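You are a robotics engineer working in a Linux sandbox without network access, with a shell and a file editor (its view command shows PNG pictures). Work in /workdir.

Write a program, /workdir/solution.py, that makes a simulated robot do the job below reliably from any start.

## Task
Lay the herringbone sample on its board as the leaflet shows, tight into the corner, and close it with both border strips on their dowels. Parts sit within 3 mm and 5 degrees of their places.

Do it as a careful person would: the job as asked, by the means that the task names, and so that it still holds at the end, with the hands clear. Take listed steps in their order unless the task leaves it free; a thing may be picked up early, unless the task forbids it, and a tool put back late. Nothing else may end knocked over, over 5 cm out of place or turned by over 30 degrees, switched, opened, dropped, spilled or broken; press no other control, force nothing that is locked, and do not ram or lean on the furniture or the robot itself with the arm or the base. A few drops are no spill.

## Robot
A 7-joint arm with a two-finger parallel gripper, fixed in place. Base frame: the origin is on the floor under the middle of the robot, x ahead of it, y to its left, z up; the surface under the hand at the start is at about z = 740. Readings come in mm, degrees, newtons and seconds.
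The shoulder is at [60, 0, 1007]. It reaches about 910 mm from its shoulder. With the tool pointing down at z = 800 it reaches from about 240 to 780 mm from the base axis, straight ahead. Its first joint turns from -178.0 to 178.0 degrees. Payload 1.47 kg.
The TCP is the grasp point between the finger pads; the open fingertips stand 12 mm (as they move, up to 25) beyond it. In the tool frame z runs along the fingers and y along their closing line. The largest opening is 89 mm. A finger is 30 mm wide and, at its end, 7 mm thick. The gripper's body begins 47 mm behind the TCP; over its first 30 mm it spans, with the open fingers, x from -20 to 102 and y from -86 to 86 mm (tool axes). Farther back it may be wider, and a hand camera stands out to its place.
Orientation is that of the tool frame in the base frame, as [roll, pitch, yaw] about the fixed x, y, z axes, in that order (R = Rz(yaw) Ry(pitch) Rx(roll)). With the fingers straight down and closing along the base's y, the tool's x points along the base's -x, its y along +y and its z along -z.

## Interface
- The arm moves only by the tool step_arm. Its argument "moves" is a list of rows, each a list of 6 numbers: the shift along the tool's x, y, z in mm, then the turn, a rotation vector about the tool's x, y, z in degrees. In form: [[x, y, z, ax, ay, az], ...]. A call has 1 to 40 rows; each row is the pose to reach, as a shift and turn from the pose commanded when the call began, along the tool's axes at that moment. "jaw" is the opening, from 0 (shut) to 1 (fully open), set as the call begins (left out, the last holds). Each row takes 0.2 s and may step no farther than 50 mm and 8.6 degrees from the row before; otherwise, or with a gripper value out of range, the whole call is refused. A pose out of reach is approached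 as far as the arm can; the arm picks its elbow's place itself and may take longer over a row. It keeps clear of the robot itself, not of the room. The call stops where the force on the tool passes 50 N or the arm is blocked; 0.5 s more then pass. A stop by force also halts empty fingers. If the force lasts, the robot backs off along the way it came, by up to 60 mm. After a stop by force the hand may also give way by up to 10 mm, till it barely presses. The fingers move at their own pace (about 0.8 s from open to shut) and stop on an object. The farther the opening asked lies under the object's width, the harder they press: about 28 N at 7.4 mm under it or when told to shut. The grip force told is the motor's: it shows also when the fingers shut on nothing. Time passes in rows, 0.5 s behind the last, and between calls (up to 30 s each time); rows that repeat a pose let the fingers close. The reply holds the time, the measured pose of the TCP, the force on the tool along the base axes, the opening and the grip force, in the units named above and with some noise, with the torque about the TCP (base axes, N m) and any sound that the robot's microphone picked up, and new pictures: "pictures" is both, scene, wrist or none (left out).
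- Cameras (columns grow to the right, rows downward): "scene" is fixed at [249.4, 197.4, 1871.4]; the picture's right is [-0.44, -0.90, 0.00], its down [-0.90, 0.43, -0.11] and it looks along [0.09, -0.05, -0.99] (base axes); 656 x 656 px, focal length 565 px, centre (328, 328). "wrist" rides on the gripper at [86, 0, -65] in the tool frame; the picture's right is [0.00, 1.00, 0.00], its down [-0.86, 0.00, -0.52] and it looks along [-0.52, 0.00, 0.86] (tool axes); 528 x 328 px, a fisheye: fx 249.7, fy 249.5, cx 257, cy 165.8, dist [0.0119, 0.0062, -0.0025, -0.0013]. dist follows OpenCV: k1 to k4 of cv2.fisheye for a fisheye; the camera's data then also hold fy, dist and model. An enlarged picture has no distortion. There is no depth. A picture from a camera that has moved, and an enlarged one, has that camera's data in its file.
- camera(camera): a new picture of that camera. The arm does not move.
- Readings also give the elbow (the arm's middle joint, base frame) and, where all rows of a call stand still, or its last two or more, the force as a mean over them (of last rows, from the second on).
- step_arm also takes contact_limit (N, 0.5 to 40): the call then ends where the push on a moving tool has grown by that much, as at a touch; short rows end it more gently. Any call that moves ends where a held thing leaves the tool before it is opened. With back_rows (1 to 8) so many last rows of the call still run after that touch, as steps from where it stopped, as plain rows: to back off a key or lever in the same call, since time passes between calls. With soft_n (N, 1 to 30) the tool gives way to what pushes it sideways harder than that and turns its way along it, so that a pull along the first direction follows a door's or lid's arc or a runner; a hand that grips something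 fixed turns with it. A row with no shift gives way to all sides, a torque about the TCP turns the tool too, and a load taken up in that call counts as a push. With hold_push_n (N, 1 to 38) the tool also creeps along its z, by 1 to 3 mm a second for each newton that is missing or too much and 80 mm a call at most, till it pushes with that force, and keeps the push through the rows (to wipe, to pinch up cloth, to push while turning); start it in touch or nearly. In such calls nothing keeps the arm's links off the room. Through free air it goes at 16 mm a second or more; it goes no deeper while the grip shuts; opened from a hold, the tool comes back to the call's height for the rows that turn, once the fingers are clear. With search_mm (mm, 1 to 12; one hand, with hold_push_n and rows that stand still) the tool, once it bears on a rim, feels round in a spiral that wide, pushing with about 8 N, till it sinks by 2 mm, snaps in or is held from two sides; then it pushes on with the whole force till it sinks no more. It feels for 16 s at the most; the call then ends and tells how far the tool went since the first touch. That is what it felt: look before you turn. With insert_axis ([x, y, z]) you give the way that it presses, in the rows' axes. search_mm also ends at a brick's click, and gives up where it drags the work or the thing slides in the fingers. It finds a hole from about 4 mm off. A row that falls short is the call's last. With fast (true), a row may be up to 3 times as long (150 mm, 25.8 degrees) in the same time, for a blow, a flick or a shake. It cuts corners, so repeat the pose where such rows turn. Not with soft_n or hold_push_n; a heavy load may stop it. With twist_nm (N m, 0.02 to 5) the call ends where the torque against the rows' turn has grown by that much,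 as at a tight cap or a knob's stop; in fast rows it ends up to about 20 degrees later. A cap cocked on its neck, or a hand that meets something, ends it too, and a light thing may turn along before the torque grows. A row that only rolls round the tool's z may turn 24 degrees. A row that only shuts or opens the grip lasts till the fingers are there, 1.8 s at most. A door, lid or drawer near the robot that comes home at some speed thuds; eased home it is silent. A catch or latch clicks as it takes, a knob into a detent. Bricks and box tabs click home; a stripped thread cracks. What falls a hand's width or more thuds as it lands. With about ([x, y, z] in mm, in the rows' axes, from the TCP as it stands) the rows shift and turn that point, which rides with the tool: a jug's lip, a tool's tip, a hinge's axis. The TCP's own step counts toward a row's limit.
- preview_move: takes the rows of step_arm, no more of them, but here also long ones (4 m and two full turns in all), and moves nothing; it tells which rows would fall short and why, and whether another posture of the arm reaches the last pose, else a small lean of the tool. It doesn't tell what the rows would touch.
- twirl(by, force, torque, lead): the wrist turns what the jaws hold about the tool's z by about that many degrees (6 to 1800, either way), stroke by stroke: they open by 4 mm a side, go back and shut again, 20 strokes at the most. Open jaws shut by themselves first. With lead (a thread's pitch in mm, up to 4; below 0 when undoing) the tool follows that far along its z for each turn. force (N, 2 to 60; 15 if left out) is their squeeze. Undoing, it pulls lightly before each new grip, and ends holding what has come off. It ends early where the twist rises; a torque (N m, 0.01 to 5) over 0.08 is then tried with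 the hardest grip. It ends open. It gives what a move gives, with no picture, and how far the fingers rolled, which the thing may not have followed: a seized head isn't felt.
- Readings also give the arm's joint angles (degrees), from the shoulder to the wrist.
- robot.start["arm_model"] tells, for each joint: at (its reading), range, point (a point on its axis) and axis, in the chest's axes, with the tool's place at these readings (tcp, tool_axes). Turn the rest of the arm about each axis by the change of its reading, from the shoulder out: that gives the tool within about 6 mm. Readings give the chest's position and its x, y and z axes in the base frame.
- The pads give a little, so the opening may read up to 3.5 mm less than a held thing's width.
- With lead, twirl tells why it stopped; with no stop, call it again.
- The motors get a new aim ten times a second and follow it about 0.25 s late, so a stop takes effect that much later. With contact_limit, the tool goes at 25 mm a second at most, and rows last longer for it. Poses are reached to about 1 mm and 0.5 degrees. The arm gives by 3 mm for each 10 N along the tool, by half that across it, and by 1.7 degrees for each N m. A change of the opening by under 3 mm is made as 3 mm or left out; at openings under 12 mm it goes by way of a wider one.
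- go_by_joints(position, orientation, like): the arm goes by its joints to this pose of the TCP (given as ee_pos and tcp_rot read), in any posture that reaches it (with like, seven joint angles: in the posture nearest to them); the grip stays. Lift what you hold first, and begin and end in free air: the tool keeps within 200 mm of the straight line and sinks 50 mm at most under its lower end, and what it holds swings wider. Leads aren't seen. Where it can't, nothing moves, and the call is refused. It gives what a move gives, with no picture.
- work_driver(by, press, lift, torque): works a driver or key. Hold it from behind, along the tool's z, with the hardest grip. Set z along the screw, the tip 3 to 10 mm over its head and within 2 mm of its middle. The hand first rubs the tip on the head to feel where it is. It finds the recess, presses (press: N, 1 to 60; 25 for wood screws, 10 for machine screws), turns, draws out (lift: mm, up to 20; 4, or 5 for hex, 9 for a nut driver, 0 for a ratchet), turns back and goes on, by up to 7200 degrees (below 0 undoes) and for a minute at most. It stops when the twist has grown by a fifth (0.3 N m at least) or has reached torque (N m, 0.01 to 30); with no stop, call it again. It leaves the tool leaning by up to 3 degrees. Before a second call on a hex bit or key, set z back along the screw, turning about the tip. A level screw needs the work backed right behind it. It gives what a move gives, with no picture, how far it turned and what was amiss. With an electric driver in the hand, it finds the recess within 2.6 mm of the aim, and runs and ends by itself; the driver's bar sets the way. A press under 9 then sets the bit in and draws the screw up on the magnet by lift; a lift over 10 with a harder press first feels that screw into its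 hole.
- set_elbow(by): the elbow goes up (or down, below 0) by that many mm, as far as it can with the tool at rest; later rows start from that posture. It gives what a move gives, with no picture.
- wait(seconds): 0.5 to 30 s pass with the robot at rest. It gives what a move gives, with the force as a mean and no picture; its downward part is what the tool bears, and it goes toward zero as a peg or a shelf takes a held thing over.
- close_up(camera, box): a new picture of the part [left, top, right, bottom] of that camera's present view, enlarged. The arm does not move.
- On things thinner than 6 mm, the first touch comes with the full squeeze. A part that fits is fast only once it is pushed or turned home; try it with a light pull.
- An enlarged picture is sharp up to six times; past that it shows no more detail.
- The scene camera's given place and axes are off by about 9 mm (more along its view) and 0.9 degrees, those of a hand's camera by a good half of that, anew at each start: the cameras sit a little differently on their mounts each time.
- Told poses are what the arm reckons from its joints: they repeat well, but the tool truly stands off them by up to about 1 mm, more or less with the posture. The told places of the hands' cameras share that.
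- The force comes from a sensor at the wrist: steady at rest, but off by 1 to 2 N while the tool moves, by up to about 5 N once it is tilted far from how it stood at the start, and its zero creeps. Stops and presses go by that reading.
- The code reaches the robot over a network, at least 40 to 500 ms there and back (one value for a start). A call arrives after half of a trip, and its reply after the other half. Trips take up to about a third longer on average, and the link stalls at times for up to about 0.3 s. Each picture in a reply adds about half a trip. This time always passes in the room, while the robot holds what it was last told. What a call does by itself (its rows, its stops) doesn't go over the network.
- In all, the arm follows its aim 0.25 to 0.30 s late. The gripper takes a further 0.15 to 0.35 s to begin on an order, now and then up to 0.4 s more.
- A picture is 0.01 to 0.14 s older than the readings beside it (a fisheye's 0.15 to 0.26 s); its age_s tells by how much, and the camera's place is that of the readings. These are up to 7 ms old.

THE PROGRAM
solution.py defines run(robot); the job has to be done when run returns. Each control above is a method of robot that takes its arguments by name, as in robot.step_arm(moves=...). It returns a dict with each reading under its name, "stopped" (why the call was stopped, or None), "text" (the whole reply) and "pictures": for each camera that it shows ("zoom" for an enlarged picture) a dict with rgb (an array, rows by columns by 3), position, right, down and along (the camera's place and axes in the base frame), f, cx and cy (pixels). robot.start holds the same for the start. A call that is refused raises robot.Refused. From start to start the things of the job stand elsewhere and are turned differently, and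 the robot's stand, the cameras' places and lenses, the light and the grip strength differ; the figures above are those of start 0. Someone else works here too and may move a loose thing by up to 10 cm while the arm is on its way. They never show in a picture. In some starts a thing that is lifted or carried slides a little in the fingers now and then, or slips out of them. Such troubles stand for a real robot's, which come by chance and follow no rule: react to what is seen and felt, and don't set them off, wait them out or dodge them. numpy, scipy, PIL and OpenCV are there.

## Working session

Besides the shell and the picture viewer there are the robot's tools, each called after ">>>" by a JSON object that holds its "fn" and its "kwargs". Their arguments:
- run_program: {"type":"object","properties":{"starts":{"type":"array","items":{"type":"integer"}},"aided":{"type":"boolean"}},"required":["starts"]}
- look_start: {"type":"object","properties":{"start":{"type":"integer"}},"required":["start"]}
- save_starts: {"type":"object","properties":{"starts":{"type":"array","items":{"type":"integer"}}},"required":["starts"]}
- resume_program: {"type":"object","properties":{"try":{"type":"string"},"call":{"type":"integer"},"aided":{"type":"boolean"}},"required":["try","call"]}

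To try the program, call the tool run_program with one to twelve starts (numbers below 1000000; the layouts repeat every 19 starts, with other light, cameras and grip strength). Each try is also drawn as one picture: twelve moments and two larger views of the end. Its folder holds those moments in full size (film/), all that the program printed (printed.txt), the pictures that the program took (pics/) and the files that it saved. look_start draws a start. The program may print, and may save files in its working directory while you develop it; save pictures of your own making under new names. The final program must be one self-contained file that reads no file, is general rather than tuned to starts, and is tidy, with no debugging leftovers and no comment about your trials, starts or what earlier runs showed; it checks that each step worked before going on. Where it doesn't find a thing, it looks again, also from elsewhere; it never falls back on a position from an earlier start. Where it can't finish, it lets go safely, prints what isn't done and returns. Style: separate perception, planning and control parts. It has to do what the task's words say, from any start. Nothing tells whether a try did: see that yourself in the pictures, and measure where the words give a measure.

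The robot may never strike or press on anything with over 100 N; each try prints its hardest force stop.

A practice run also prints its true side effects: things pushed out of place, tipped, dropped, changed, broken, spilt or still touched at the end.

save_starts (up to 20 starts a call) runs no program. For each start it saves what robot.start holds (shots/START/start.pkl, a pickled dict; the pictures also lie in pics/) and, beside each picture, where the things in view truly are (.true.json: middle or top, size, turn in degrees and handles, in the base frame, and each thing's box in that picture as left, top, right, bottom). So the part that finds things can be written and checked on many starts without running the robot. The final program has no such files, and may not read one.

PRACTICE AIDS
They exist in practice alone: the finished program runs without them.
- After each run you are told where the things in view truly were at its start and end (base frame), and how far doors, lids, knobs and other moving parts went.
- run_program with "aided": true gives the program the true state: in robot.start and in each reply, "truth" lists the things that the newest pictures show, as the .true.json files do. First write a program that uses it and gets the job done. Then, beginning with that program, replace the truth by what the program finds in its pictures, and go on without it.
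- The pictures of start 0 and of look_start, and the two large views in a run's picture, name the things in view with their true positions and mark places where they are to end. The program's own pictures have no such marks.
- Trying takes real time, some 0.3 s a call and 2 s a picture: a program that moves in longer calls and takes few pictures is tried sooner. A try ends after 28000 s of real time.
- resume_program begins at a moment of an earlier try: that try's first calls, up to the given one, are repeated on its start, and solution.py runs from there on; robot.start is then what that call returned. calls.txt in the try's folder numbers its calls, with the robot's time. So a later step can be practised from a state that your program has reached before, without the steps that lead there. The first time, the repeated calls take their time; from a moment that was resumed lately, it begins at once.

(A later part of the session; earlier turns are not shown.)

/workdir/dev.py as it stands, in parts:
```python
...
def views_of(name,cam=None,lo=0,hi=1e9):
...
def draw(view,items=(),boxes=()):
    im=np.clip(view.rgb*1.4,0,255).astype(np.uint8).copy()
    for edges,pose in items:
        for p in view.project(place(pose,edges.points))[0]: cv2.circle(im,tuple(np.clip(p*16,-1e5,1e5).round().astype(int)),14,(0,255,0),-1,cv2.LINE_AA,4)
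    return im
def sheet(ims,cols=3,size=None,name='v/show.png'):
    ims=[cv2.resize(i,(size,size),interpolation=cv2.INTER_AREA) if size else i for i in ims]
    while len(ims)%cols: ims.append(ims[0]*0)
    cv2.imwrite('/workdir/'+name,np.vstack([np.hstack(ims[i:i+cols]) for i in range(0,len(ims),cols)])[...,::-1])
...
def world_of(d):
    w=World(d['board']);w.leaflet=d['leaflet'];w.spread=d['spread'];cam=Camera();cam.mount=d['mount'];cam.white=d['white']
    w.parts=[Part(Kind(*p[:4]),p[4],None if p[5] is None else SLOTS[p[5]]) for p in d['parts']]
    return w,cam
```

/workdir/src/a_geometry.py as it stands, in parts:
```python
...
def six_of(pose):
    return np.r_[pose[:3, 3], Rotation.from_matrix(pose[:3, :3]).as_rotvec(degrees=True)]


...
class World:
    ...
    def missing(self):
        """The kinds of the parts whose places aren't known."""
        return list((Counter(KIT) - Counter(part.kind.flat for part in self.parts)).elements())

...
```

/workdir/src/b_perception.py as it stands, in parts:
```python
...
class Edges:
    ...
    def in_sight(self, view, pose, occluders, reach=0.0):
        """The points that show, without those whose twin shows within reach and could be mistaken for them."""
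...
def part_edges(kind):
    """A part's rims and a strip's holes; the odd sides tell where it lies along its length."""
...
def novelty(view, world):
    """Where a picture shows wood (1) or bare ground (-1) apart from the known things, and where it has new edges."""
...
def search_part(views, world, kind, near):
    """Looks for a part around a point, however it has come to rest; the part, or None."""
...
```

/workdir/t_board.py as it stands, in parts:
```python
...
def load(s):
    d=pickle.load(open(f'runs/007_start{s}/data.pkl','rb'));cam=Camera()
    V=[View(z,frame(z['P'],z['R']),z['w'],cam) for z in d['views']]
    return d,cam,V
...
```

```bash
cd /workdir && cat src/c_planning.py src/d_control.py
```

```text
# ======================================================================================
# Planning
# ======================================================================================

DOWN = turn(x=180)
CAMERA_SLANT = 31.1
WRIST_TURN_LIMIT = 140.0
HOVER = 65.0
CARRY_CLEARANCE = 16.0
RELEASE_MARGIN = 6.0


# ---------------------------------------------------------------- reach and routes

def polar(tool):
    """A tool pose as radius, azimuth and height about the arm's first axis, yaw from the azimuth, and lean."""
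    offset, axis = tool[:3, 3] - SHOULDER, np.cross((0, 0, -1), tool[:3, 2])
    swing = axis / (np.linalg.norm(axis) + 1e-9) * np.degrees(np.arccos(np.clip(-tool[2, 2], -1, 1)))
    yaw, azimuth = heading((turn(*-swing) @ tool)[:, 0]), heading(offset)
    return np.r_[np.hypot(*offset[:2]), azimuth, tool[2, 3], wrap(yaw - azimuth), place(turn(z=-yaw), swing)[:2]]


def from_polar(values):
    radius, azimuth, height, yaw, lean_x, lean_y = values
    return (shift(*SHOULDER[:2], height) @ turn(z=azimuth) @ shift(x=radius) @ turn(z=yaw) @ turn(lean_x, lean_y)
            @ DOWN)


def in_reach(tool, margin=5.0):
    """Whether the wrist's centre lies between the folded and the stretched arm's spans."""
    axis = tool[:3, 2]
    arm = tool[:3, 3] - 246.8 * axis - SHOULDER
    span = np.hypot(arm @ axis, np.linalg.norm(np.cross(arm, axis)) - 76)
    return 134 + margin <= span <= 645 - margin


def workable(*tools):
    return all(map(in_reach, tools)) and abs(polar(tools[0])[3]) <= WRIST_TURN_LIMIT


def lifted_to(tool, boxes, height):
    """The tool raised or lowered so that the lowest of the boxes it carries is at this height."""
    return raised(tool, height - lowest(moved(boxes, tool)))


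def plan_route(start, goal, carried, obstacles):
    """Poses that swing the hand about the arm's first axis to the goal, drawing in or rising as needed; or None."""
    ends = polar(start), polar(goal)
    needed = min(12.0, *(clearance(moved(carried, tool), obstacles) - 1.5 for tool in (start, goal)))
    for rise, radius in itertools.product((0, 60, 160), (None, 560, 480, 400, 320)):
        vias = [np.r_[radius or end[0], end[1], end[2] + rise, end[3:]] for end in ends] if rise or radius else []
        stops = [ends[0]] + vias + [ends[1]]
        poses = []
        for a, b in zip(stops, stops[1:]):
            steps = np.abs(b - a) / (25, 2.5, 25, 6, 4, 4)
            poses += [from_polar(a + (b - a) * share) for share in np.linspace(0, 1, int(steps.max()) + 2)[1:]]
        if (all(in_reach(pose, 1.0) for pose in poses)
                and all(clearance(moved(carried, pose), obstacles) >= needed for pose in poses)):
            return poses
    return None


def plan_look(point, distance, yaw, slant, obstacles):
    """A tool pose whose camera looks at the point, as nearly with this yaw and slant as the arm allows; or None."""
    changes = itertools.product((0, -15, 15, -30, 30, -50, 50, -90, 90, 180), (0, -10, 10, -20, 20, 30, 40, 55))
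    for more_yaw, more_slant in sorted(changes, key=lambda change: abs(change[0]) + 1.6 * abs(change[1])):
        camera = shift(*point) @ turn(z=yaw + more_yaw) @ DOWN @ turn(y=slant + more_slant) @ turn(z=90)
        tool = camera @ shift(z=-distance) @ inverse(CAMERA_IN_TOOL)
        if (abs(slant + more_slant) <= 42 and workable(tool) and in_reach(tool, 15)
                and clearance(moved(hand_boxes(MAX_OPENING), tool), obstacles) > 25):
            return tool
    return None


# ---------------------------------------------------------------- grasps

@dataclass
class Grasp:
    """How the hand takes a part. All but relative, the tool's pose in the part's frame, are choices of the planner."""
    relative: np.ndarray
    opening: float
    skew: float
    margin: float
    cost: float


@functools.lru_cache(maxsize=None)
def grasp_choices(kind):
    """The ways to take a part across its width, the plainest first.

    A pitch or roll of the tool gains reach or room; with a skew the closing jaws turn the part.
    """
    room = kind.length / 2 - 20
    offsets = [side * offset for offset in (20, 40, 70, 100) if offset <= room for side in (-1, 1)] + [0]
    fits = [(7.5 if kind == STRIP else 13.0, 16.0, 3.0, 0), (6.5, 8.0, 1.5, 25)]
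    skews = (0,) if kind == STRIP else (0, -12, 12, -24, 24, -36, 36)
    choices = []
    for pitch, roll, skew, (depth, spare, margin, extra) in itertools.product(
            (0, 6, -6, 12, -12, 20, -20, 30, 40, 50), (0, -6, 6, -12, 12), skews, fits):
        attitude = turn(z=skew) @ DOWN @ turn(y=pitch) @ turn(x=roll) @ shift(z=-fingertip(kind.width))
        depth = min(depth + 0.3 * abs(pitch) + 0.4 * abs(roll), 15.5)
        pads = [Box.spanning((-FINGER_HALF_WIDTH, FINGER_HALF_WIDTH), (-kind.width / 2 - 7, kind.width / 2 + 7),
                             (0, fingertip(kind.width)))]
        attitude = lifted_to(attitude, pads, THICKNESS / 2 - depth)
        opening = (kind.width + 34 * abs(np.sin(np.radians(skew)))) / np.cos(np.radians(skew)) + spare + abs(roll) / 3
        for offset, spin in itertools.product(offsets, range(0, 360, kind.symmetry)):
            cost = abs(pitch) + 4 * abs(roll) + 3 * abs(skew) + 0.3 * abs(offset) + extra
            relative = turn(z=spin) @ shift(x=offset) @ attitude
            choices.append(Grasp(relative, min(opening, MAX_OPENING), skew, margin, cost))
    return sorted(choices, key=lambda grasp: grasp.cost)


def hover_pose(tool):
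    """Where the hand waits and looks before it goes down to this pose."""
    back = tool @ shift(z=-HOVER)
    return raised(back, tool[2, 3] + HOVER - back[2, 3])


def grasp_fits(world, part, grasp):
    tool = part.pose @ grasp.relative
    if not workable(tool, raised(tool, 45), hover_pose(tool)):
        return False
    others, hand = world.obstacles(part), hand_boxes(grasp.opening)
    closed = moved(finger_boxes(part.kind.width), tool)
    turned = Box(shift(*tool[:3, 3]) @ turn(z=grasp.skew) @ shift(*-tool[:3, 3]) @ part.pose, part.kind.size)
    return (lowest(closed) > TABLE_Z + 2.5
            and clearance(moved(hand, tool), others) >= grasp.margin and clearance(closed, others) >= 0.5
            and clearance(moved(hand, tool), [part.box]) >= 2.0
            and (not grasp.skew or clearance([raised_box(turned, 1.0)], others) >= 1.0)
            and all(clearance(moved(hand, pose), world.tall_things()) >= 10 for pose in (tool, hover_pose(tool))))


def raised_box(box, height):
    return box.moved(shift(z=height))


def plan_grasp(world, parts):
    """The part among these to take next, with its grasp; or None. Easy grasps and parts at the board go first."""
    best_cost, best = np.inf, None
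    for part in parts:
        remoteness = 0.5 * min(clearance([part.box], [PLATE.moved(world.board)]), 45) - 100 * lies_on_something(part)
        for grasp in grasp_choices(part.kind):
            if grasp.cost + remoteness >= best_cost:
                break
            cost = grasp.cost + remoteness + 0.02 * abs(polar(part.pose @ grasp.relative)[3])
            if cost < best_cost and grasp_fits(world, part, grasp):
                best_cost, best = cost, (part, grasp)
    return best


def lies_on_something(part):
    return part.box.centre[2] > TABLE_Z + THICKNESS / 2 + 3


# ---------------------------------------------------------------- pushing a block home

@dataclass
class Push:
    """The fingers go down at start and move level to end; there a push home meets the neighbours."""
    start: np.ndarray
    end: np.ndarray
    opening: float
    home: bool


PUSH_RUN_UP = 5.0
PUSH_HEIGHT = 4.0
STRADDLE = 22.0
PUSH_STYLES = sorted(itertools.product((0, -3, 3, -6, 6, -10, 10), (0, 6, 12), (0.0, STRADDLE), (0, 90, -90, 180)),
                     key=lambda style: 3 * abs(style[0]) + 2 * style[1] + 0.8 * style[2] + 0.1 * abs(style[3]))


def plan_push(world, part, box, axis, travel, home, yaw):
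    """One push of a part, which lies at box, toward the corner along an axis of the board; or None.

    Shut fingers push with their back or their sides; slightly open ones straddle a dowel and push with their sides.
    """
    outward, sideways = world.board[:3, axis], world.board[:3, 1 - axis]
    others = world.obstacles(part)
    shares = np.linspace(0, 1, int(travel / 4) + 2)
    if any(clearance([box.moved(shift(*-outward * travel * share))], moved(DOWELS, world.board)) < 1.5
           for share in shares):
        return None
    for aside, lean, opening, spin in PUSH_STYLES:
        attitude = turn(z=yaw + spin) @ DOWN
        if opening and abs(attitude[:3, 0] @ outward) < 0.7:
            continue
        fingers = finger_boxes(opening)
        attitude = turn(*np.cross(outward, (0, 0, 1)) * lean) @ attitude @ shift(z=-fingertip(opening))
        behind = box.centre + sideways * aside + outward * (np.abs(outward @ box.pose[:3, :3]) @ box.size / 2 + 25)
        touch = lifted_to(shift(*behind) @ attitude, fingers, world.board[2, 3] + PUSH_HEIGHT)
        for _ in range(3):
            touch = shift(*-outward * clearance(moved(fingers, touch), [box])) @ touch
        start, end = shift(*outward * PUSH_RUN_UP) @ touch, shift(*-outward * travel) @ touch
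        if (workable(start, end, raised(start, 25))
                and all(clearance(moved(fingers, between(start, end, share)), others) >= 2.5 for share in shares)
                and clearance(moved(hand_boxes(opening), end), world.tall_things()) >= 10):
            return Push(start, end, opening, home)
    return None


def offset_from(world, slot, pose):
    """How far a part at this pose lies from its slot along the board's axes, and by what angle."""
    local = inverse(world.board) @ pose
    return local[:3, 3] - slot.pose[:3, 3], wrap(heading(local[:, 0]) - heading(slot.pose[:, 0]), slot.kind.symmetry)


def plan_pushes(world, part, pose, slot, yaw):
    """The pushes that take a block from a pose near its slot into it: nearly home one way, then home both ways."""
    offset, angle = offset_from(world, slot, pose)
    if abs(angle) > 12 or abs(offset[2]) > 2.5 or tilt_of(pose) > 3 or offset[:2].min() < -2 or offset[:2].max() > 75:
        return None
    yaw = heading(world.board[:, 0]) + 90 * round(wrap(yaw - heading(world.board[:, 0])) / 90)
    across = int(abs(slot.pose[1, 1]) > 0.5)
    for first in (across, 1 - across):
        gaps, box, pushes = np.maximum(offset[:2], 0), Box(pose, part.kind.size), []
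        for axis, left in [(first, 1.5)] * int(gaps[first] > 3) + [(1 - first, 0), (first, 0)]:
            pushes.append(plan_push(world, part, box, axis, gaps[axis] - left, left == 0, yaw))
            if pushes[-1] is None:
                break
            gaps[axis] = left
            box = Box(world.board @ shift(*gaps) @ slot.pose, part.kind.size)
        else:
            return pushes
    return None


# ---------------------------------------------------------------- where to put a held part

def held_pose(tool, pose):
    """A part's pose in the tool frame once the jaws have turned and centred it."""
    held = inverse(tool) @ pose
    across = np.abs(held[1, :2]).argmax()
    side = held[:3, across] * np.sign(held[1, across])
    axes = Rotation.from_rotvec(np.cross(side, (0, 1, 0)) / np.sinc(np.arccos(min(side[1], 1.0)) / np.pi)).as_matrix()
    held = frame(axes=axes) @ held @ turn(z=90 * (1 - across))
    return shift(y=-held[1, 3]) @ held


def laid_flat(pose, height):
    return shift(*pose[:2, 3], height) @ turn(z=heading(pose[:, 0]))


def load_boxes(kind, held, opening):
    """The hand with the part that it holds, in the tool frame."""
    return hand_boxes(opening) + [Box(held, kind.size)]


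def turned_ways(pose, kind, held):
    """The tool poses that put a held part at a pose, the one with the least turn of the wrist first."""
    tools = [pose @ turn(z=spin) @ inverse(held) for spin in range(0, 360, kind.symmetry)]
    return sorted(tools, key=lambda tool: abs(polar(tool)[3]))


def can_release(world, part, held, tool, margin):
    """Whether the hand can set a part down with the tool at this pose and open."""
    others = [box for box in world.obstacles(part) if box.corners()[:, 2].max() > (tool @ held)[2, 3] - 8]
    load = moved(load_boxes(part.kind, held, part.kind.width + RELEASE_MARGIN), tool)
    return (workable(tool, raised(tool, 45)) and clearance(load, others) >= margin
            and clearance(load, world.tall_things()) >= 10)


def plan_set_down(world, part, held, slot):
    """The tool pose that sets a block down just off its slot, with room for the fingers; or None."""
    if tilt_of(held) > 16:
        return None
    for lengthwise, crosswise in itertools.product((5.5, 9, 14, 20, 26, 34, 42, 50), (19.5, 23)):
        for tool in turned_ways(world.board @ slot.pose, part.kind, held):
            closes_along_x = abs(tool[:3, 1] @ world.board[:3, 0]) > 0.7
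            gaps = (crosswise, lengthwise) if closes_along_x else (lengthwise, crosswise)
            tool = shift(*world.board[:3, :2] @ gaps) @ tool
            if (can_release(world, part, held, tool, 2.5)
                    and plan_pushes(world, part, tool @ held, slot, heading(tool[:, 0])) is not None):
                return tool
    return None


def parts_in_the_way(world, part, slot):
    """The other loose parts that have to go before this part can be laid in its slot."""
    others = [other for other in world.loose() if other is not part]
    strays = [other for other in others if lies_on_something(other)]
    level = grasp_choices(slot.kind)[0].relative
    if strays or slot.kind == STRIP or plan_set_down(world, part, inverse(level), slot) is not None:
        return strays
    zone = Box(world.board @ shift(35, 35) @ slot.pose, slot.kind.size + (70, 70, 0))
    return [other for other in others if clearance([other.box], [zone]) < 0]


def plan_seating(world, held, slot):
    """The tool pose that has a strip seated on its dowels; None if it is held too far from level or off its middle."""
    if tilt_of(held) > 8 or abs(held[0, 3]) > 45:
        return None
    return next((tool for tool in turned_ways(world.board @ slot.pose, STRIP, held)
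                 if workable(tool, raised(tool, 45))), None)


def plan_parking(world, part, held, near):
    """The tool pose that sets a part on a free spot of the table from which it is easy to take; or None."""
    spots = [np.array(spot) for spot in itertools.product(range(240, 720, 20), range(-600, 601, 20))]
    spots = [spot for spot in spots if 290 < np.linalg.norm(spot - SHOULDER[:2]) < 660]
    others = world.obstacles(part)
    for margin in (24, 10):
        for spot in sorted(spots, key=lambda spot: np.linalg.norm(spot - near[:2])):
            if clearance([Box(shift(*spot, TABLE_Z + 10), np.full(3, 20.0))], others) < margin:
                continue
            for yaw in (0, 90, 45, -45):
                pose = shift(*spot, TABLE_Z + THICKNESS / 2) @ turn(z=heading(spot - SHOULDER[:2]) + yaw)
                box = Box(pose, part.kind.size)
                if (clearance([box], others) < margin or clearance([box], world.tall_things()) < FAR
                        or clearance([box], [PLATE.moved(world.board)]) < 2 * margin + 10
                        or any(cv2.pointPolygonTest(world.spread, tuple(corner[:2]), False) < 0
                               for corner in box.corners())):
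                    continue
                for tool in turned_ways(pose, part.kind, held):
                    if can_release(world, part, held, tool, margin / 2):
                        return tool
    return None


# ======================================================================================
# Control
# ======================================================================================

class Setback(Exception):
    """A step didn't go as planned; the job takes stock and goes on."""


class Arm:
    """The arm, the gripper and the wrist camera, commanded by poses in the base frame.

    tool is the measured pose and aim the commanded one, from which the robot counts the rows.
    """
    ROW_SHIFT, ROW_TURN, ROWS_PER_CALL = 44.0, 7.5, 20
    EASY_POSTURE = [0, -10, 0, 120, 0, 70, 0]

    def __init__(self, robot):
        self.robot = robot
        self.camera = Camera()
        self.jaw = MAX_OPENING
        self.read(robot.start)
        self.aim = self.tool

    def read(self, reply):
        self.tool = frame(reply['ee_pos'], Rotation.from_euler('xyz', reply['tcp_rot'], degrees=True).as_matrix())
        self.opening = reply['gripper_width']
        self.force = np.array(reply['force'])
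        self.stopped = reply['stopped']

    def step(self, poses, **options):
        rows = [six_of(inverse(self.aim) @ pose).round(3).tolist() for pose in poses]
        self.read(self.robot.step_arm(moves=rows, jaw=self.jaw / MAX_OPENING, **options))
        self.aim = self.tool if self.stopped else poses[-1]

    def unfold(self, tool):
        """Goes to a pose by the joints, in the posture that suits work on the table."""
        angles = Rotation.from_matrix(tool[:3, :3]).as_euler('xyz', degrees=True)
        self.read(self.robot.go_by_joints(position=tool[:3, 3].tolist(), orientation=angles.tolist(),
                                          like=self.EASY_POSTURE))
        self.aim = self.tool

    def line(self, start, end, step):
        """Evenly spaced poses from after start to end."""
        six = six_of(inverse(start) @ end)
        count = int(max(np.linalg.norm(six[:3]) / step, np.linalg.norm(six[3:]) / self.ROW_TURN)) + 1
        return [between(start, end, (row + 1) / count) for row in range(count)]

    def follow(self, poses, jaw=None):
        """Moves through free air along straight lines between the poses and settles on the last."""
        self.jaw = self.jaw if jaw is None else jaw
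        for _ in range(2):
            rows = [row for a, b in zip([self.aim] + poses, poses) for row in self.line(a, b, self.ROW_SHIFT)]
            for first in range(0, len(rows), self.ROWS_PER_CALL):
                chunk = rows[first:first + self.ROWS_PER_CALL]
                self.step(chunk + chunk[-1:])
                if self.stopped:
                    raise Setback('the arm was stopped (%s)' % self.stopped)
            error = six_of(inverse(self.aim) @ self.tool)
            if np.linalg.norm(error[:3]) < 2 and np.linalg.norm(error[3:]) < 1:
                self.aim = between(self.aim, self.tool, 0.2)
                return
            self.aim, poses = self.tool, poses[-1:]
        if np.linalg.norm(error[:3]) > 8:
            raise Setback('the arm fell short of its aim')

    def feel(self, end, limit, slow=0.0):
        """Moves straight toward a pose, over the last slow mm in short steps; whether a touch ended the move."""
        start, way = self.aim, end[:3, 3] - self.aim[:3, 3]
        split = between(start, end, max(0.0, 1 - slow / (np.linalg.norm(way) + 1e-9)))
        rows = self.line(start, split, max(4.0, np.linalg.norm(way) / 20)) + (self.line(split, end, 1.5) if slow else [])
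        self.step(rows + [end], contact_limit=limit)
        if self.stopped:
            self.aim = between(start, end, (self.tool[:3, 3] - start[:3, 3]) @ way / (way @ way + 1e-9))
        return bool(self.stopped)

    def grip(self, jaw):
        self.jaw = jaw
        self.step([self.aim])

    def picture(self, points=None, of_load=False):
        """A picture of the wrist camera: enlarged to hold the points, or as wide as it goes.

        The fingers are masked out, except in a picture of the load, which shows whole between them.
        """
        box = [100, 0, 428, 328]
        if points is not None:
            rays = place(inverse(self.tool @ CAMERA_IN_TOOL), points)
            aside = np.linalg.norm(rays[:, :2], axis=1, keepdims=True) + 1e-9
            pixels = FISHEYE_CENTRE + FISHEYE_FOCAL * rays[:, :2] / aside * np.arctan2(aside, rays[:, 2:])
            low = np.clip(pixels.min(0), (100, 0), (368, 268))
            box = [int(value) for value in np.r_[low, np.clip(pixels.max(0), low + 60, (428, 328))]]
        reply = self.robot.close_up(camera='wrist', box=box)
        fingers = moved(finger_boxes(self.opening) + palm_boxes(self.opening), self.tool)
        return View(reply['pictures']['zoom'], self.camera, [] if of_load else fingers)
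```

```bash
cd /workdir && cat src/e_job.py src/z_dev.py dev.py t1.py calls.py
```

```text
# ======================================================================================
# The job
# ======================================================================================

class Failure(Exception):
    """The job can't be finished."""


def trace(*words):
    print(*words)


class Job:
    TRIES_PER_SLOT = 10

    def __init__(self, robot):
        self.arm = Arm(robot)
        self.world = None
        self.load = None
        self.held = None

    # ------------------------------------------------------------ getting about and looking

    def obstacles(self):
        return [COLUMN] if self.world is None else self.world.obstacles(self.load) + self.world.tall_things()

    def carried(self, opening):
        return hand_boxes(opening) if self.load is None else load_boxes(self.load.kind, self.held, opening)

    def clear_of_table(self, tool):
        """The pose, raised if need be so that the hand and its load pass over all parts."""
        top = TABLE_Z + 60 if self.world is None else self.world.top(self.load)
        clear = lifted_to(tool, self.carried(min(self.arm.opening, 40)), top + CARRY_CLEARANCE)
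        return clear if clear[2, 3] > tool[2, 3] else tool

    def travel(self, goal, jaw=None):
        """Rises clear of the parts and goes to the goal."""
        start = self.clear_of_table(self.arm.aim)
        if start[2, 3] > self.arm.aim[2, 3] + 3:
            self.arm.follow([start])
        route = plan_route(start, goal, self.carried(max(self.arm.opening, jaw or 0)), self.obstacles())
        if route is None:
            raise Setback('there is no free way for the hand')
        self.arm.follow(route, jaw)

    def look_at(self, point, distance, yaw=0.0, slant=0.0, around=None):
        """A list with a view of the point, or an empty one if the camera can't get there."""
        tool = plan_look(point, distance, yaw, slant, self.obstacles())
        if tool is None:
            return []
        self.travel(tool, MAX_OPENING)
        return [self.arm.picture(around)]

    def survey(self):
        """Views that cover the table around the board."""
        middle = place(self.world.board, (FIELD / 2, FIELD / 2, -PLATE_THICKNESS))
        offsets = (460, 230, 0, -230, -460)[::1 if self.arm.tool[1, 3] > middle[1] else -1]
        return [view for offset in offsets for view in self.look_at(middle + (-40, offset, 0), 420)]

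    # ------------------------------------------------------------ finding everything

    def locate_board(self):
        self.arm.unfold(plan_look((480, 30, TABLE_Z), 450, 0, 0, [COLUMN]))
        views = [self.arm.picture()]
        for point in ((450, 250), (450, -250), (620, 0), (350, 0)):
            board = find_board(views)
            if board is not None:
                self.arm.camera.white = board_colour(views, board)
                self.world = World(board)
                return
            views += self.look_at((*point, TABLE_Z), 450)
        raise Failure('the board was not found')

    def measure_board(self, views):
        """Looks at the board from several sides and heights to learn its exact place and the camera's seat."""
        world = self.world
        middle = place(world.board, (FIELD / 2, FIELD / 2, 0))
        views = sorted(views, key=lambda view: np.linalg.norm(view.eye - middle))[:3]
        rounds = ((((90, 120), 330, -90, -12), ((20, 20), 230, 0, -30), ((150, 120), 330, 90, -25)),
                  (((120, 120), 380, 50, 10), ((120, 120), 380, -50, -30)))
        for looks in rounds:
            for spot, distance, yaw, slant in looks:
                views += self.look_at(place(world.board, (*spot, 0)), distance, yaw, slant)
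            fit = calibrate(views, world.board, self.arm.camera)
            trace('board', fit.pose[:3, 3], round(heading(fit.pose[:, 0]), 2), round(fit.support, 2), six_of(self.arm.camera.mount))
            if fit.support > 0.65:
                world.board = fit.pose
                return
        raise Failure('the board could not be measured')

    def set_up(self):
        self.locate_board()
        world = self.world
        views = self.survey()
        world.leaflet = find_leaflet(views, world.board)
        trace('leaflet', None if world.leaflet is None else six_of(world.leaflet))
        self.measure_board(views)
        world.leaflet = find_leaflet(views, world.board)
        trace('leaflet', None if world.leaflet is None else six_of(world.leaflet))
        take_stock(views, world)
        trace('missing', [str(kind) for kind in self.world.missing()])
        corners = np.concatenate([box.corners() for box in world.obstacles()])
        world.spread = cv2.convexHull(corners[:, :2].astype(np.float32))

    def find_parts(self, near):
        """Takes stock around a point and, if parts are still missing, of the whole table."""
        world = self.world
        spot = np.r_[near[:2], TABLE_Z]
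        take_stock(self.look_at(spot, 330, heading(spot - SHOULDER), -8), world)
        trace('missing', [str(kind) for kind in world.missing()])
        if world.missing():
            take_stock(self.survey(), world)
            trace('missing', [str(kind) for kind in world.missing()])
        if world.missing():
            for yaw in (-70, 0, 70):
                self.look_at(spot, 260, heading(spot - SHOULDER) + yaw, -25)
            raise Failure('lost')

    # ------------------------------------------------------------ taking and putting down

    def sight(self, part):
        """Finds a part anew in a close picture, together with the loose parts next to it."""
        world = self.world
        views = [self.arm.picture(part.box.corners(35))]
        fit = refit(views, part, ON_A_LEVEL, NUDGED, world.obstacles(part))
        if fit is None:
            raise Setback('the %s is not where it was' % part.kind)
        trace('  sight', part.kind, six_of(inverse(part.pose) @ fit.pose)[[0, 1, 5]], round(fit.support, 2))
        part.pose = fit.pose
        for other in world.loose():
            if other is not part and clearance([other.box], [part.box]) < 35:
                fit = refit(views, other, ON_A_LEVEL, UNMOVED, world.obstacles(other))
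                other.pose = other.pose if fit is None else fit.pose

    def pick(self, part, grasp):
        arm = self.arm
        trace('  pick', part.kind, part.box.centre, 'cost', grasp.cost, polar(part.pose @ grasp.relative))
        self.travel(hover_pose(part.pose @ grasp.relative), grasp.opening)
        self.sight(part)
        if not grasp_fits(self.world, part, grasp):
            return False
        tool = part.pose @ grasp.relative
        arm.follow([shift(*part.pose[:3, 2] * 22) @ tool])
        if arm.feel(tool, 6):
            raise Setback('a finger landed on something beside the %s' % part.kind)
        arm.grip(0)
        if abs(arm.opening - part.kind.width) > 4:
            trace('width', arm.opening)
            raise Setback('the fingers missed the %s' % part.kind)
        self.load, self.held = part, held_pose(arm.tool, part.pose)
        arm.follow([self.clear_of_table(arm.aim)])
        return True

    def check_hold(self):
        """Measures how the part sits in the fingers."""
        arm, kind = self.arm, self.load.kind
        if abs(arm.opening - kind.width) > 4:
            raise Setback('the %s slipped out' % kind)
        expected = Part(kind, arm.tool @ self.held)
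        fit = refit([arm.picture(expected.box.corners(15), of_load=True)], expected, IN_THE_HAND, SLID)
        if fit is None:
            raise Setback('the %s sits oddly in the fingers' % kind)
        trace('  hold', six_of(inverse(expected.pose) @ fit.pose), round(fit.support, 2))
        self.held = inverse(arm.tool) @ fit.pose

    def carry_to(self, plan):
        """Carries the load over the pose that plan gives for its hold; that pose, or None if there is none."""
        for _ in range(3):
            tool = plan()
            if tool is None:
                return None
            above = self.clear_of_table(tool)
            self.travel(above)
            self.check_hold()
            tool = plan()
            if tool is not None and np.linalg.norm(six_of(inverse(above) @ self.clear_of_table(tool))) < 5:
                return tool
        raise Setback('the %s keeps sliding in the fingers' % self.load.kind)

    def let_go(self):
        self.arm.grip(self.load.kind.width + RELEASE_MARGIN)
        self.load = None

    def put_down(self, tool):
        """Lowers the load till it stands and lets go."""
        arm, part = self.arm, self.load
        arm.follow([self.clear_of_table(tool)])
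        touched = arm.feel(raised(tool, -3), 4, slow=7)
        height = arm.tool[2, 3] - tool[2, 3]
        trace('  down', touched, round(height, 1), six_of(inverse(tool) @ arm.tool))
        if height > 3.5 or abs(arm.opening - part.kind.width) > 4:
            raise Setback('the %s did not come down where it should' % part.kind)
        part.pose = laid_flat(arm.tool @ self.held, (tool @ self.held)[2, 3])
        self.let_go()

    def park(self):
        """Puts the load on a free spot of the table."""
        near = self.arm.tool[:3, 3]
        tool = self.carry_to(lambda: plan_parking(self.world, self.load, self.held, near))
        if tool is None:
            raise Setback('there is no free spot for the %s' % self.load.kind)
        self.put_down(tool)

    # ------------------------------------------------------------ laying

    def push(self, push):
        arm = self.arm
        fingers = finger_boxes(push.opening)
        level = self.world.board[2, 3] + THICKNESS + 7
        if abs(arm.jaw - push.opening) > 1:
            self.travel(self.clear_of_table(push.start), push.opening)
            arm.grip(push.opening)
        arm.follow([lifted_to(arm.aim, fingers, level)] * 2 + [lifted_to(push.start, fingers, level)])
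        if arm.feel(push.start, 6):
            raise Setback('a finger landed on something on the board')
        way = push.end[:3, 3] - push.start[:3, 3]
        way /= np.linalg.norm(way)
        touched = arm.feel(shift(*way * 7) @ push.end if push.home else push.end, 6, slow=9 if push.home else 0)
        trace('  push', push.home, touched, round((arm.tool[:3, 3] - push.end[:3, 3]) @ way, 1), arm.force, push.opening, polar(push.end)[3:])
        arm.follow([shift(*way * (way @ (arm.tool[:3, 3] - arm.aim[:3, 3]) - 4)) @ arm.aim])

    def push_home(self, part, slot, pushes):
        for push in pushes:
            self.push(push)
        part.pose = self.world.board @ slot.pose
        self.check_laid(part, slot)

    def check_laid(self, part, slot):
        """Looks at a part that should be in its slot, and books it as laid if it is."""
        world = self.world
        point = place(part.pose, (0, 0, THICKNESS / 2))
        views = self.look_at(point, 190, heading(self.arm.tool[:, 0]), -20, part.box.corners(30))
        fit = refit(views, part, ON_A_LEVEL, NUDGED, world.obstacles(part))
        if fit is None:
            raise Setback('the %s is not in its place' % slot.name)
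        offset, angle = offset_from(world, slot, fit.pose)
        trace('  laid', slot.name, offset, round(angle, 2), round(fit.support, 2))
        if offset.max() < 1.8 and offset.min() > -3 and abs(angle) < 1.5:
            part.slot = slot
        else:
            part.pose = fit.pose

    def seat_strip(self, tool, slot):
        """Lowers the held strip onto its dowels, lets go and presses it home."""
        arm, world, part = self.arm, self.world, self.load
        floor = world.board[2, 3]
        arm.follow([raised(tool, THICKNESS + 4)])
        self.check_hold()
        tool = plan_seating(world, self.held, slot)
        outward = place(world.board, slot.pose[:3, 3]) - place(world.board, (FIELD / 2, FIELD / 2, THICKNESS / 2))
        outward = world.board[:3, np.abs(outward @ world.board[:3, :3]).argmax()]
        tool = shift(*outward * 0.7) @ tool
        arm.follow([raised(tool, THICKNESS + 4)])
        lowest_tool = lifted_to(tool, finger_boxes(STRIP_WIDTH), floor + THICKNESS + 0.5)
        touched = arm.feel(lowest_tool, 10, slow=25)
        trace('  seat', touched, six_of(inverse(tool) @ arm.tool), lowest_tool[2, 3] - tool[2, 3], arm.force)
        self.check_hold()
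        part.pose = world.board @ slot.pose
        self.let_go()
        for side in (-1, 1):
            top = place(part.pose, (side * HOLE_OFFSET * 0.8, 0, THICKNESS / 2))
            press = lifted_to(frame(top, tool[:3, :3]), finger_boxes(0), top[2])
            self.travel(raised(press, 28), 0)
            arm.grip(0)
            touched = arm.feel(raised(press, -8), 20, slow=20)
            trace('  press', touched, round(arm.tool[2, 3] - press[2, 3], 1), arm.force)
        self.check_laid(part, slot)

    def advance(self, slot):
        """Does the next thing that brings a part into this slot."""
        world = self.world
        parts = [part for part in world.loose() if part.kind == slot.kind]
        for part in parts:
            pushes = slot.kind != STRIP and plan_pushes(world, part, part.pose, slot, heading(self.arm.tool[:, 0]))
            if pushes:
                return self.push_home(part, slot, pushes)
        choice = plan_grasp(world, parts)
        if choice is None:
            raise Failure('no %s can be taken' % slot.kind)
        hindrance = plan_grasp(world, parts_in_the_way(world, choice[0], slot))
        if not self.pick(*(hindrance or choice)):
            return None
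        if hindrance:
            return self.park()
        if slot.kind == STRIP:
            tool = self.carry_to(lambda: plan_seating(world, self.held, slot))
            return self.park() if tool is None else self.seat_strip(tool, slot)
        tool = self.carry_to(lambda: plan_set_down(world, self.load, self.held, slot))
        return self.park() if tool is None else self.put_down(tool)

    def empty_hand(self):
        """Sets down gently whatever the hand still holds, and raises it."""
        arm, world = self.arm, self.world
        if self.load is not None and arm.opening > 5:
            tool = plan_parking(world, self.load, self.held, arm.tool[:3, 3])
            with contextlib.suppress(Setback):
                arm.follow([raised(arm.aim, 30)])
                if tool is not None:
                    self.travel(raised(self.clear_of_table(tool), 30))
            arm.feel(lifted_to(arm.aim, finger_boxes(arm.opening), TABLE_Z + 2), 4)
        if self.load is not None:
            world.parts.remove(self.load)
            self.load = None
        if arm.jaw == 0 and arm.opening > 5:
            arm.grip(min(arm.opening + 10, MAX_OPENING))
        arm.follow([raised(arm.aim, max(TABLE_Z + 120 - arm.aim[2, 3], 0))])

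    def recover(self):
        for _ in range(3):
            with contextlib.suppress(Setback):
                self.empty_hand()
                return self.find_parts(self.arm.tool[:3, 3])
        raise Failure('the hand could not get free')

    def lay_all(self):
        tries = Counter()
        while self.world.open_slots():
            slot = self.world.open_slots()[0]
            tries[slot] += 1
            trace(slot.name, tries[slot])
            if tries[slot] > self.TRIES_PER_SLOT:
                raise Failure('the %s would not go into its place' % slot.name)
            try:
                self.advance(slot)
            except Setback as setback:
                print('Taking stock again: %s.' % setback)
                self.recover()

    def leave(self):
        self.arm.follow([raised(self.arm.aim, 80)])


def run(robot):
    job = Job(robot)
    try:
        job.set_up()
        job.lay_all()
    except (Failure, Setback) as reason:
        print('Not finished: %s.' % reason)
    job.leave()


# ---- DEV ONLY
import pickle as _pickle, time as _time, traceback as _tb
np.set_printoptions(precision=1, suppress=True, linewidth=170)
_run = run
class _Rec:
    def __init__(s, robot):
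        s.r, s.log, s.Refused = robot, [], robot.Refused
        s.start = robot.start
    def __getattr__(s, name):
        def call(**kw):
            try:
                r = getattr(s.r, name)(**kw)
            except s.Refused as e:
                s.log.append((name, kw, str(e))); raise
            d = {k: v for k, v in r.items() if k not in ('pictures',)}
            d['pictures'] = {k: dict(p, rgb=cv2.imencode('.jpg', np.asarray(p['rgb'], np.uint8), [1, 97])[1]) for k, p in (r.get('pictures') or {}).items()}
            s.log.append((name, kw, d)); return r
        return call
def run(robot):
    rec = _Rec(robot); t = _time.process_time()
    import builtins
    lines = []
    def tr(*w): lines.append('[%d] ' % len(rec.log) + ' '.join(str(x) for x in w))
    def pr(*w): tr(*w); builtins.print(*w)
    globals()['trace'] = tr; globals()['print'] = pr
    try:
        _run(rec)
    except Exception:
        pr(_tb.format_exc())
    builtins.print('calls', len(rec.log), 'cpu %.0f' % (_time.process_time() - t))
    open('trace.txt', 'w').write('\n'.join(lines) + '\n')
    _pickle.dump(dict(start={k: v for k, v in robot.start.items() if k != 'pictures'}, log=rec.log), open('log.pkl', 'wb'))
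import time,pickle,glob,sys,os
exec(''.join(open(f).read() for f in sorted(glob.glob('/workdir/src/[a-e]_*.py'))))
np.set_printoptions(precision=1,suppress=True,linewidth=170)
def folder(name):
    return sorted(glob.glob('/workdir/runs/*%s'%name))[-1]
def logof(name): return pickle.load(open(folder(name)+'/log.pkl','rb'))
def decode(d):
    d=dict(d);d['pictures']={k:dict(p,rgb=cv2.imdecode(p['rgb'],1)) for k,p in d['pictures'].items()};return d
def views_of(name,cam=None,lo=0,hi=1e9):
    L=logof(name);cam=cam or Camera();V={};last=L['start']
    for i,(n,kw,d) in enumerate(L['log']):
        if isinstance(d,str): continue
        if n=='close_up':
            if lo<=i+1<=hi:
                T=frame(last['ee_pos'],Rotation.from_euler('xyz',last['tcp_rot'],degrees=True).as_matrix());w=last['gripper_width']
                V[i+1]=v=View(decode(d)['pictures']['zoom'],cam,[] if last['grip_force']>10 and w>10 else moved(finger_boxes(w)+palm_boxes(w),T));v.tool=T;v.opening=w
        elif 'ee_pos' in d: last=d
    return V,cam
def draw(view,items=(),boxes=()):
    im=np.clip(view.rgb*1.4,0,255).astype(np.uint8).copy()
    for edges,pose in items:
        for p in view.project(place(pose,edges.points))[0]: cv2.circle(im,tuple(np.clip(p*16,-1e5,1e5).round().astype(int)),14,(0,255,0),-1,cv2.LINE_AA,4)
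    return im
def sheet(ims,cols=3,size=None,name='v/show.png'):
    ims=[cv2.resize(i,(size,size),interpolation=cv2.INTER_AREA) if size else i for i in ims]
    while len(ims)%cols: ims.append(ims[0]*0)
    cv2.imwrite('/workdir/'+name,np.vstack([np.hstack(ims[i:i+cols]) for i in range(0,len(ims),cols)])[...,::-1])
class End(Exception): pass
class Replay:
    class Refused(Exception): pass
    def __init__(s,name,stop=None):
        L=logof(name);s.start=L['start'];s.log=L['log'][:stop];s.i=0
    def __getattr__(s,name):
        def call(**kw):
            if s.i>=len(s.log): raise End('end')
            n,k,d=s.log[s.i]
            if n!=name: raise End('diverged at %d: %s for %s'%(s.i,name,n))
            s.i+=1
            if isinstance(d,str): raise s.Refused(d)
            return decode(d)
        return call
def replay(name,stop=None,quiet=True):
    r=Replay(name,stop);job=Job(r)
    globals()['trace']=(lambda *a:None) if quiet else (lambda *a:print('[%d]'%r.i,*a))
    try: job.set_up();job.lay_all()
    except (End,Failure) as e: print('replay:',e)
    return job

def world_of(d):
    w=World(d['board']);w.leaflet=d['leaflet'];w.spread=d['spread'];cam=Camera();cam.mount=d['mount'];cam.white=d['white']
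    w.parts=[Part(Kind(*p[:4]),p[4],None if p[5] is None else SLOTS[p[5]]) for p in d['parts']]
    return w,cam
from dev import *
w,cam=world_of(pickle.load(open('s016.pkl','rb')))
V,cam=views_of('016_start0',cam,383);V=list(V.values())
t=time.time();p=search_part(V,w,w.missing()[0],np.array([496.,-108]));print(time.time()-t,p and (p.kind,six_of(p.pose)))
ims=[draw(v,[(part_edges(p.kind).in_sight(v,p.pose,()),p.pose)] if p else []) for v in V]
for v in V:
    n=novelty(v,w);ims.append(np.dstack([n[...,0]*127+127,n[...,1]*255,n[...,0]*127+127]).astype(np.uint8))
sheet(ims,3,400)
from dev import *
L=logof(sys.argv[1]);lo,hi=int(sys.argv[2]),int(sys.argv[3])
for i,(n,kw,d) in enumerate(L['log']):
    if not lo<=i+1<=hi: continue
    if isinstance(d,str): print(i+1,n,'REFUSED',d);continue
    if n=='close_up': print(i+1,'pic');continue
    m=kw.get('moves')
    print(i+1,n if not m else '%d rows %s'%(len(m),np.array(m[-1])),{k:round(v,2) for k,v in kw.items() if k in('contact_limit',)},'->',d['time'],d['ee_pos'],d['tcp_rot'],'F',d['force'],'w',d['gripper_width'],(d['stopped'] or '')[:int(sys.argv[4]) if len(sys.argv)>4 else 40], d['joint angles'] if len(sys.argv)>5 else '')
```

```bash
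cd /workdir && cat > t1.py <<'EOF'
from dev import *
w,cam=world_of(pickle.load(open('s016.pkl','rb')))
for p in w.parts: print(p.kind,p.slot is not None,six_of(p.pose))
EOF
python3 t1.py; tail -30 runs/016_start0/trace.txt; ls runs | tail -5
```

```text
border strip False [577.3 334.5 749.5   0.    0.   90. ]
border strip False [ 572.3 -291.9  749.5    0.     0.    86.1]
long oak block True [474.6  10.7 761.5  -0.   -0.  -90. ]
long oak block True [514.6  50.7 761.5  -0.   -0.  -90. ]
short oak block False [647.5 331.  749.5   0.    0.  108.2]
square oak block True [394.7 130.8 761.5  -0.   -0.  -90. ]
short oak block True [354.7 110.8 761.5  -0.   -0.  -90. ]
square oak block False [ 360.7  280.5  749.5   -0.    -0.  -137.2]
square walnut block True [554.6  10.7 761.5   0.    0.  180. ]
short walnut block False [ 457.1 -176.7  749.5    0.     0.   172.3]
short walnut block True [534.6 -29.3 761.5   0.    0.  180. ]
square walnut block False [ 650.4 -282.9  749.5    0.     0.   137.4]
long walnut block True [394.6  50.8 761.5   0.    0.  180. ]
long walnut block True [434.7  90.8 761.5   0.    0.  180. ]
long walnut block True [474.7 130.7 761.5   0.    0.  180. ]
long oak block True [554.7  90.7 761.5  -0.   -0.  -90. ]
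long oak block False [442.6 441.5 749.5   0.    0.   92.6]
long walnut block False [ 487.9 -144.3  749.5    0.     0.   171.7]
[285]   sight square oak block [ 0.1 -0.1 -0. ] 0.97
[291]   hold [ 1.8 -0.2 -1.9  0.  -1.2  0. ] 0.94
[293]   down True -1.2 [ 0.8  0.   1.2 -0.   0.1  0.2]
[294] short oak block at row 6, column 1 3
[294]   pick short oak block [289.8 220.5 749.5] cost 0.0 [318.4  43.8 770.1  51.   -0.    0. ]
[297]   sight short oak block [ 0.3 -0.1  0.1] 1.0
[303]   hold [-0.4 -0.2 -0.8 -0.  -0.2 -0.1] 0.98
[305]   down True -0.9 [ 0.3  0.3  0.9 -0.2  0.1 -0. ]
[306] short oak block at row 6, column 1 4
[312]   push False False 0.5 [-0.2 -0.1 -0.5] 0.0 [76.7  0.   0. ]
[316]   push True True -0.1 [ 0.1 -0.8 -0.5] 0.0 [79.2  0.   0. ]
[323]   push True True 2.3 [-0.9  0.  -0.9] 22.0 [-23.1   0.    0. ]
[327]   laid short oak block at row 6, column 1 [-2.1  0.2  0. ] -0.23 1.0
[327] long walnut block at row 4, column 3 1
[327]   pick long walnut block [ 453.6 -280.3  749.5] cost 6.0 [473.9 -33.3 770.1 -63.3  -0.   -0. ]
[330]   sight long walnut block [ 0.2 -0.1 -0.1] 1.0
[336]   hold [-0.5 -0.1 -0.2 -0.  -0.7 -0.1] 0.92
[338]   down True -0.0 [ 0.6 -0.1  0.  -0.2 -0.2  0. ]
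[339] long walnut block at row 4, column 3 2
[345]   push False False 0.1 [-0.2 -0.1 -0.5] 0.0 [-2.7  0.   0. ]
[349]   push True True 2.0 [-0.9  0.1 -0.8] 0.0 [-10.8   0.    0. ]
[353]   push True True 1.0 [-0.4 -0.4 -0.6] 0.0 [-3.  0.  0.]
[357]   laid long walnut block at row 4, column 3 [-1.9 -0.9  0. ] 0.36 1.0
[357] long walnut block at row 1, column 6 1
[357]   pick long walnut block [ 518.  -354.5  749.5] cost 25.0 [579.2 -37.7 776.6 -51.6  -0.   -0. ]
[359]   sight long walnut block [ 0.3 -0.1 -0.1] 0.97
[364] Taking stock again: the arm was stopped (stopped in row 21: the held thing left the tool; the commanded pose is now the measured one).
[370] missing ['long walnut block']
[380] missing ['long walnut block']
[387] Not finished: lost.
012_start0
013_start0
014_start0
015_start0
016_start0
```

```bash
cd /workdir && cat > t1.py <<'EOF'
from dev import *
w,cam=world_of(pickle.load(open('s016.pkl','rb')))
w.parts.pop()
V,cam=views_of('016_start0',cam,383);V=list(V.values())
t=time.time();p=search_part(V,w,w.missing()[0],np.array([496.,-108]));print(time.time()-t,p and (p.kind,six_of(p.pose)))
ims=[draw(v,[(part_edges(p.kind).in_sight(v,p.pose,()),p.pose)] if p else []) for v in V]
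for v in V:
    n=novelty(v,w);ims.append(np.dstack([n[...,0]*127+127,n[...,1]*255,n[...,0]*127+127]).astype(np.uint8))
sheet(ims,3,400)
EOF
python3 t1.py
```

```text
search [(np.float64(2.18), np.float64(0.8), np.float64(40.0)), (np.float64(2.17), np.float64(0.8), np.float64(40.0)), (np.float64(1.86), np.float64(0.79), np.float64(19.0)), (np.float64(1.57), np.float64(0.71), np.float64(19.0)), (np.float64(1.37), np.float64(0.58), np.float64(19.0)), (np.float64(1.32), np.float64(0.53), np.float64(19.0)), (np.float64(1.17), np.float64(0.38), np.float64(40.0)), (np.float64(1.09), np.float64(0.42), np.float64(40.0))]
2.317356586456299 (Kind(wood='walnut', length=np.float64(120.0), width=np.float64(19.0), height=np.float64(40.0)), array([ 493.8, -147.5,  760. ,    9.3,    0. ,  -10.2]))
```

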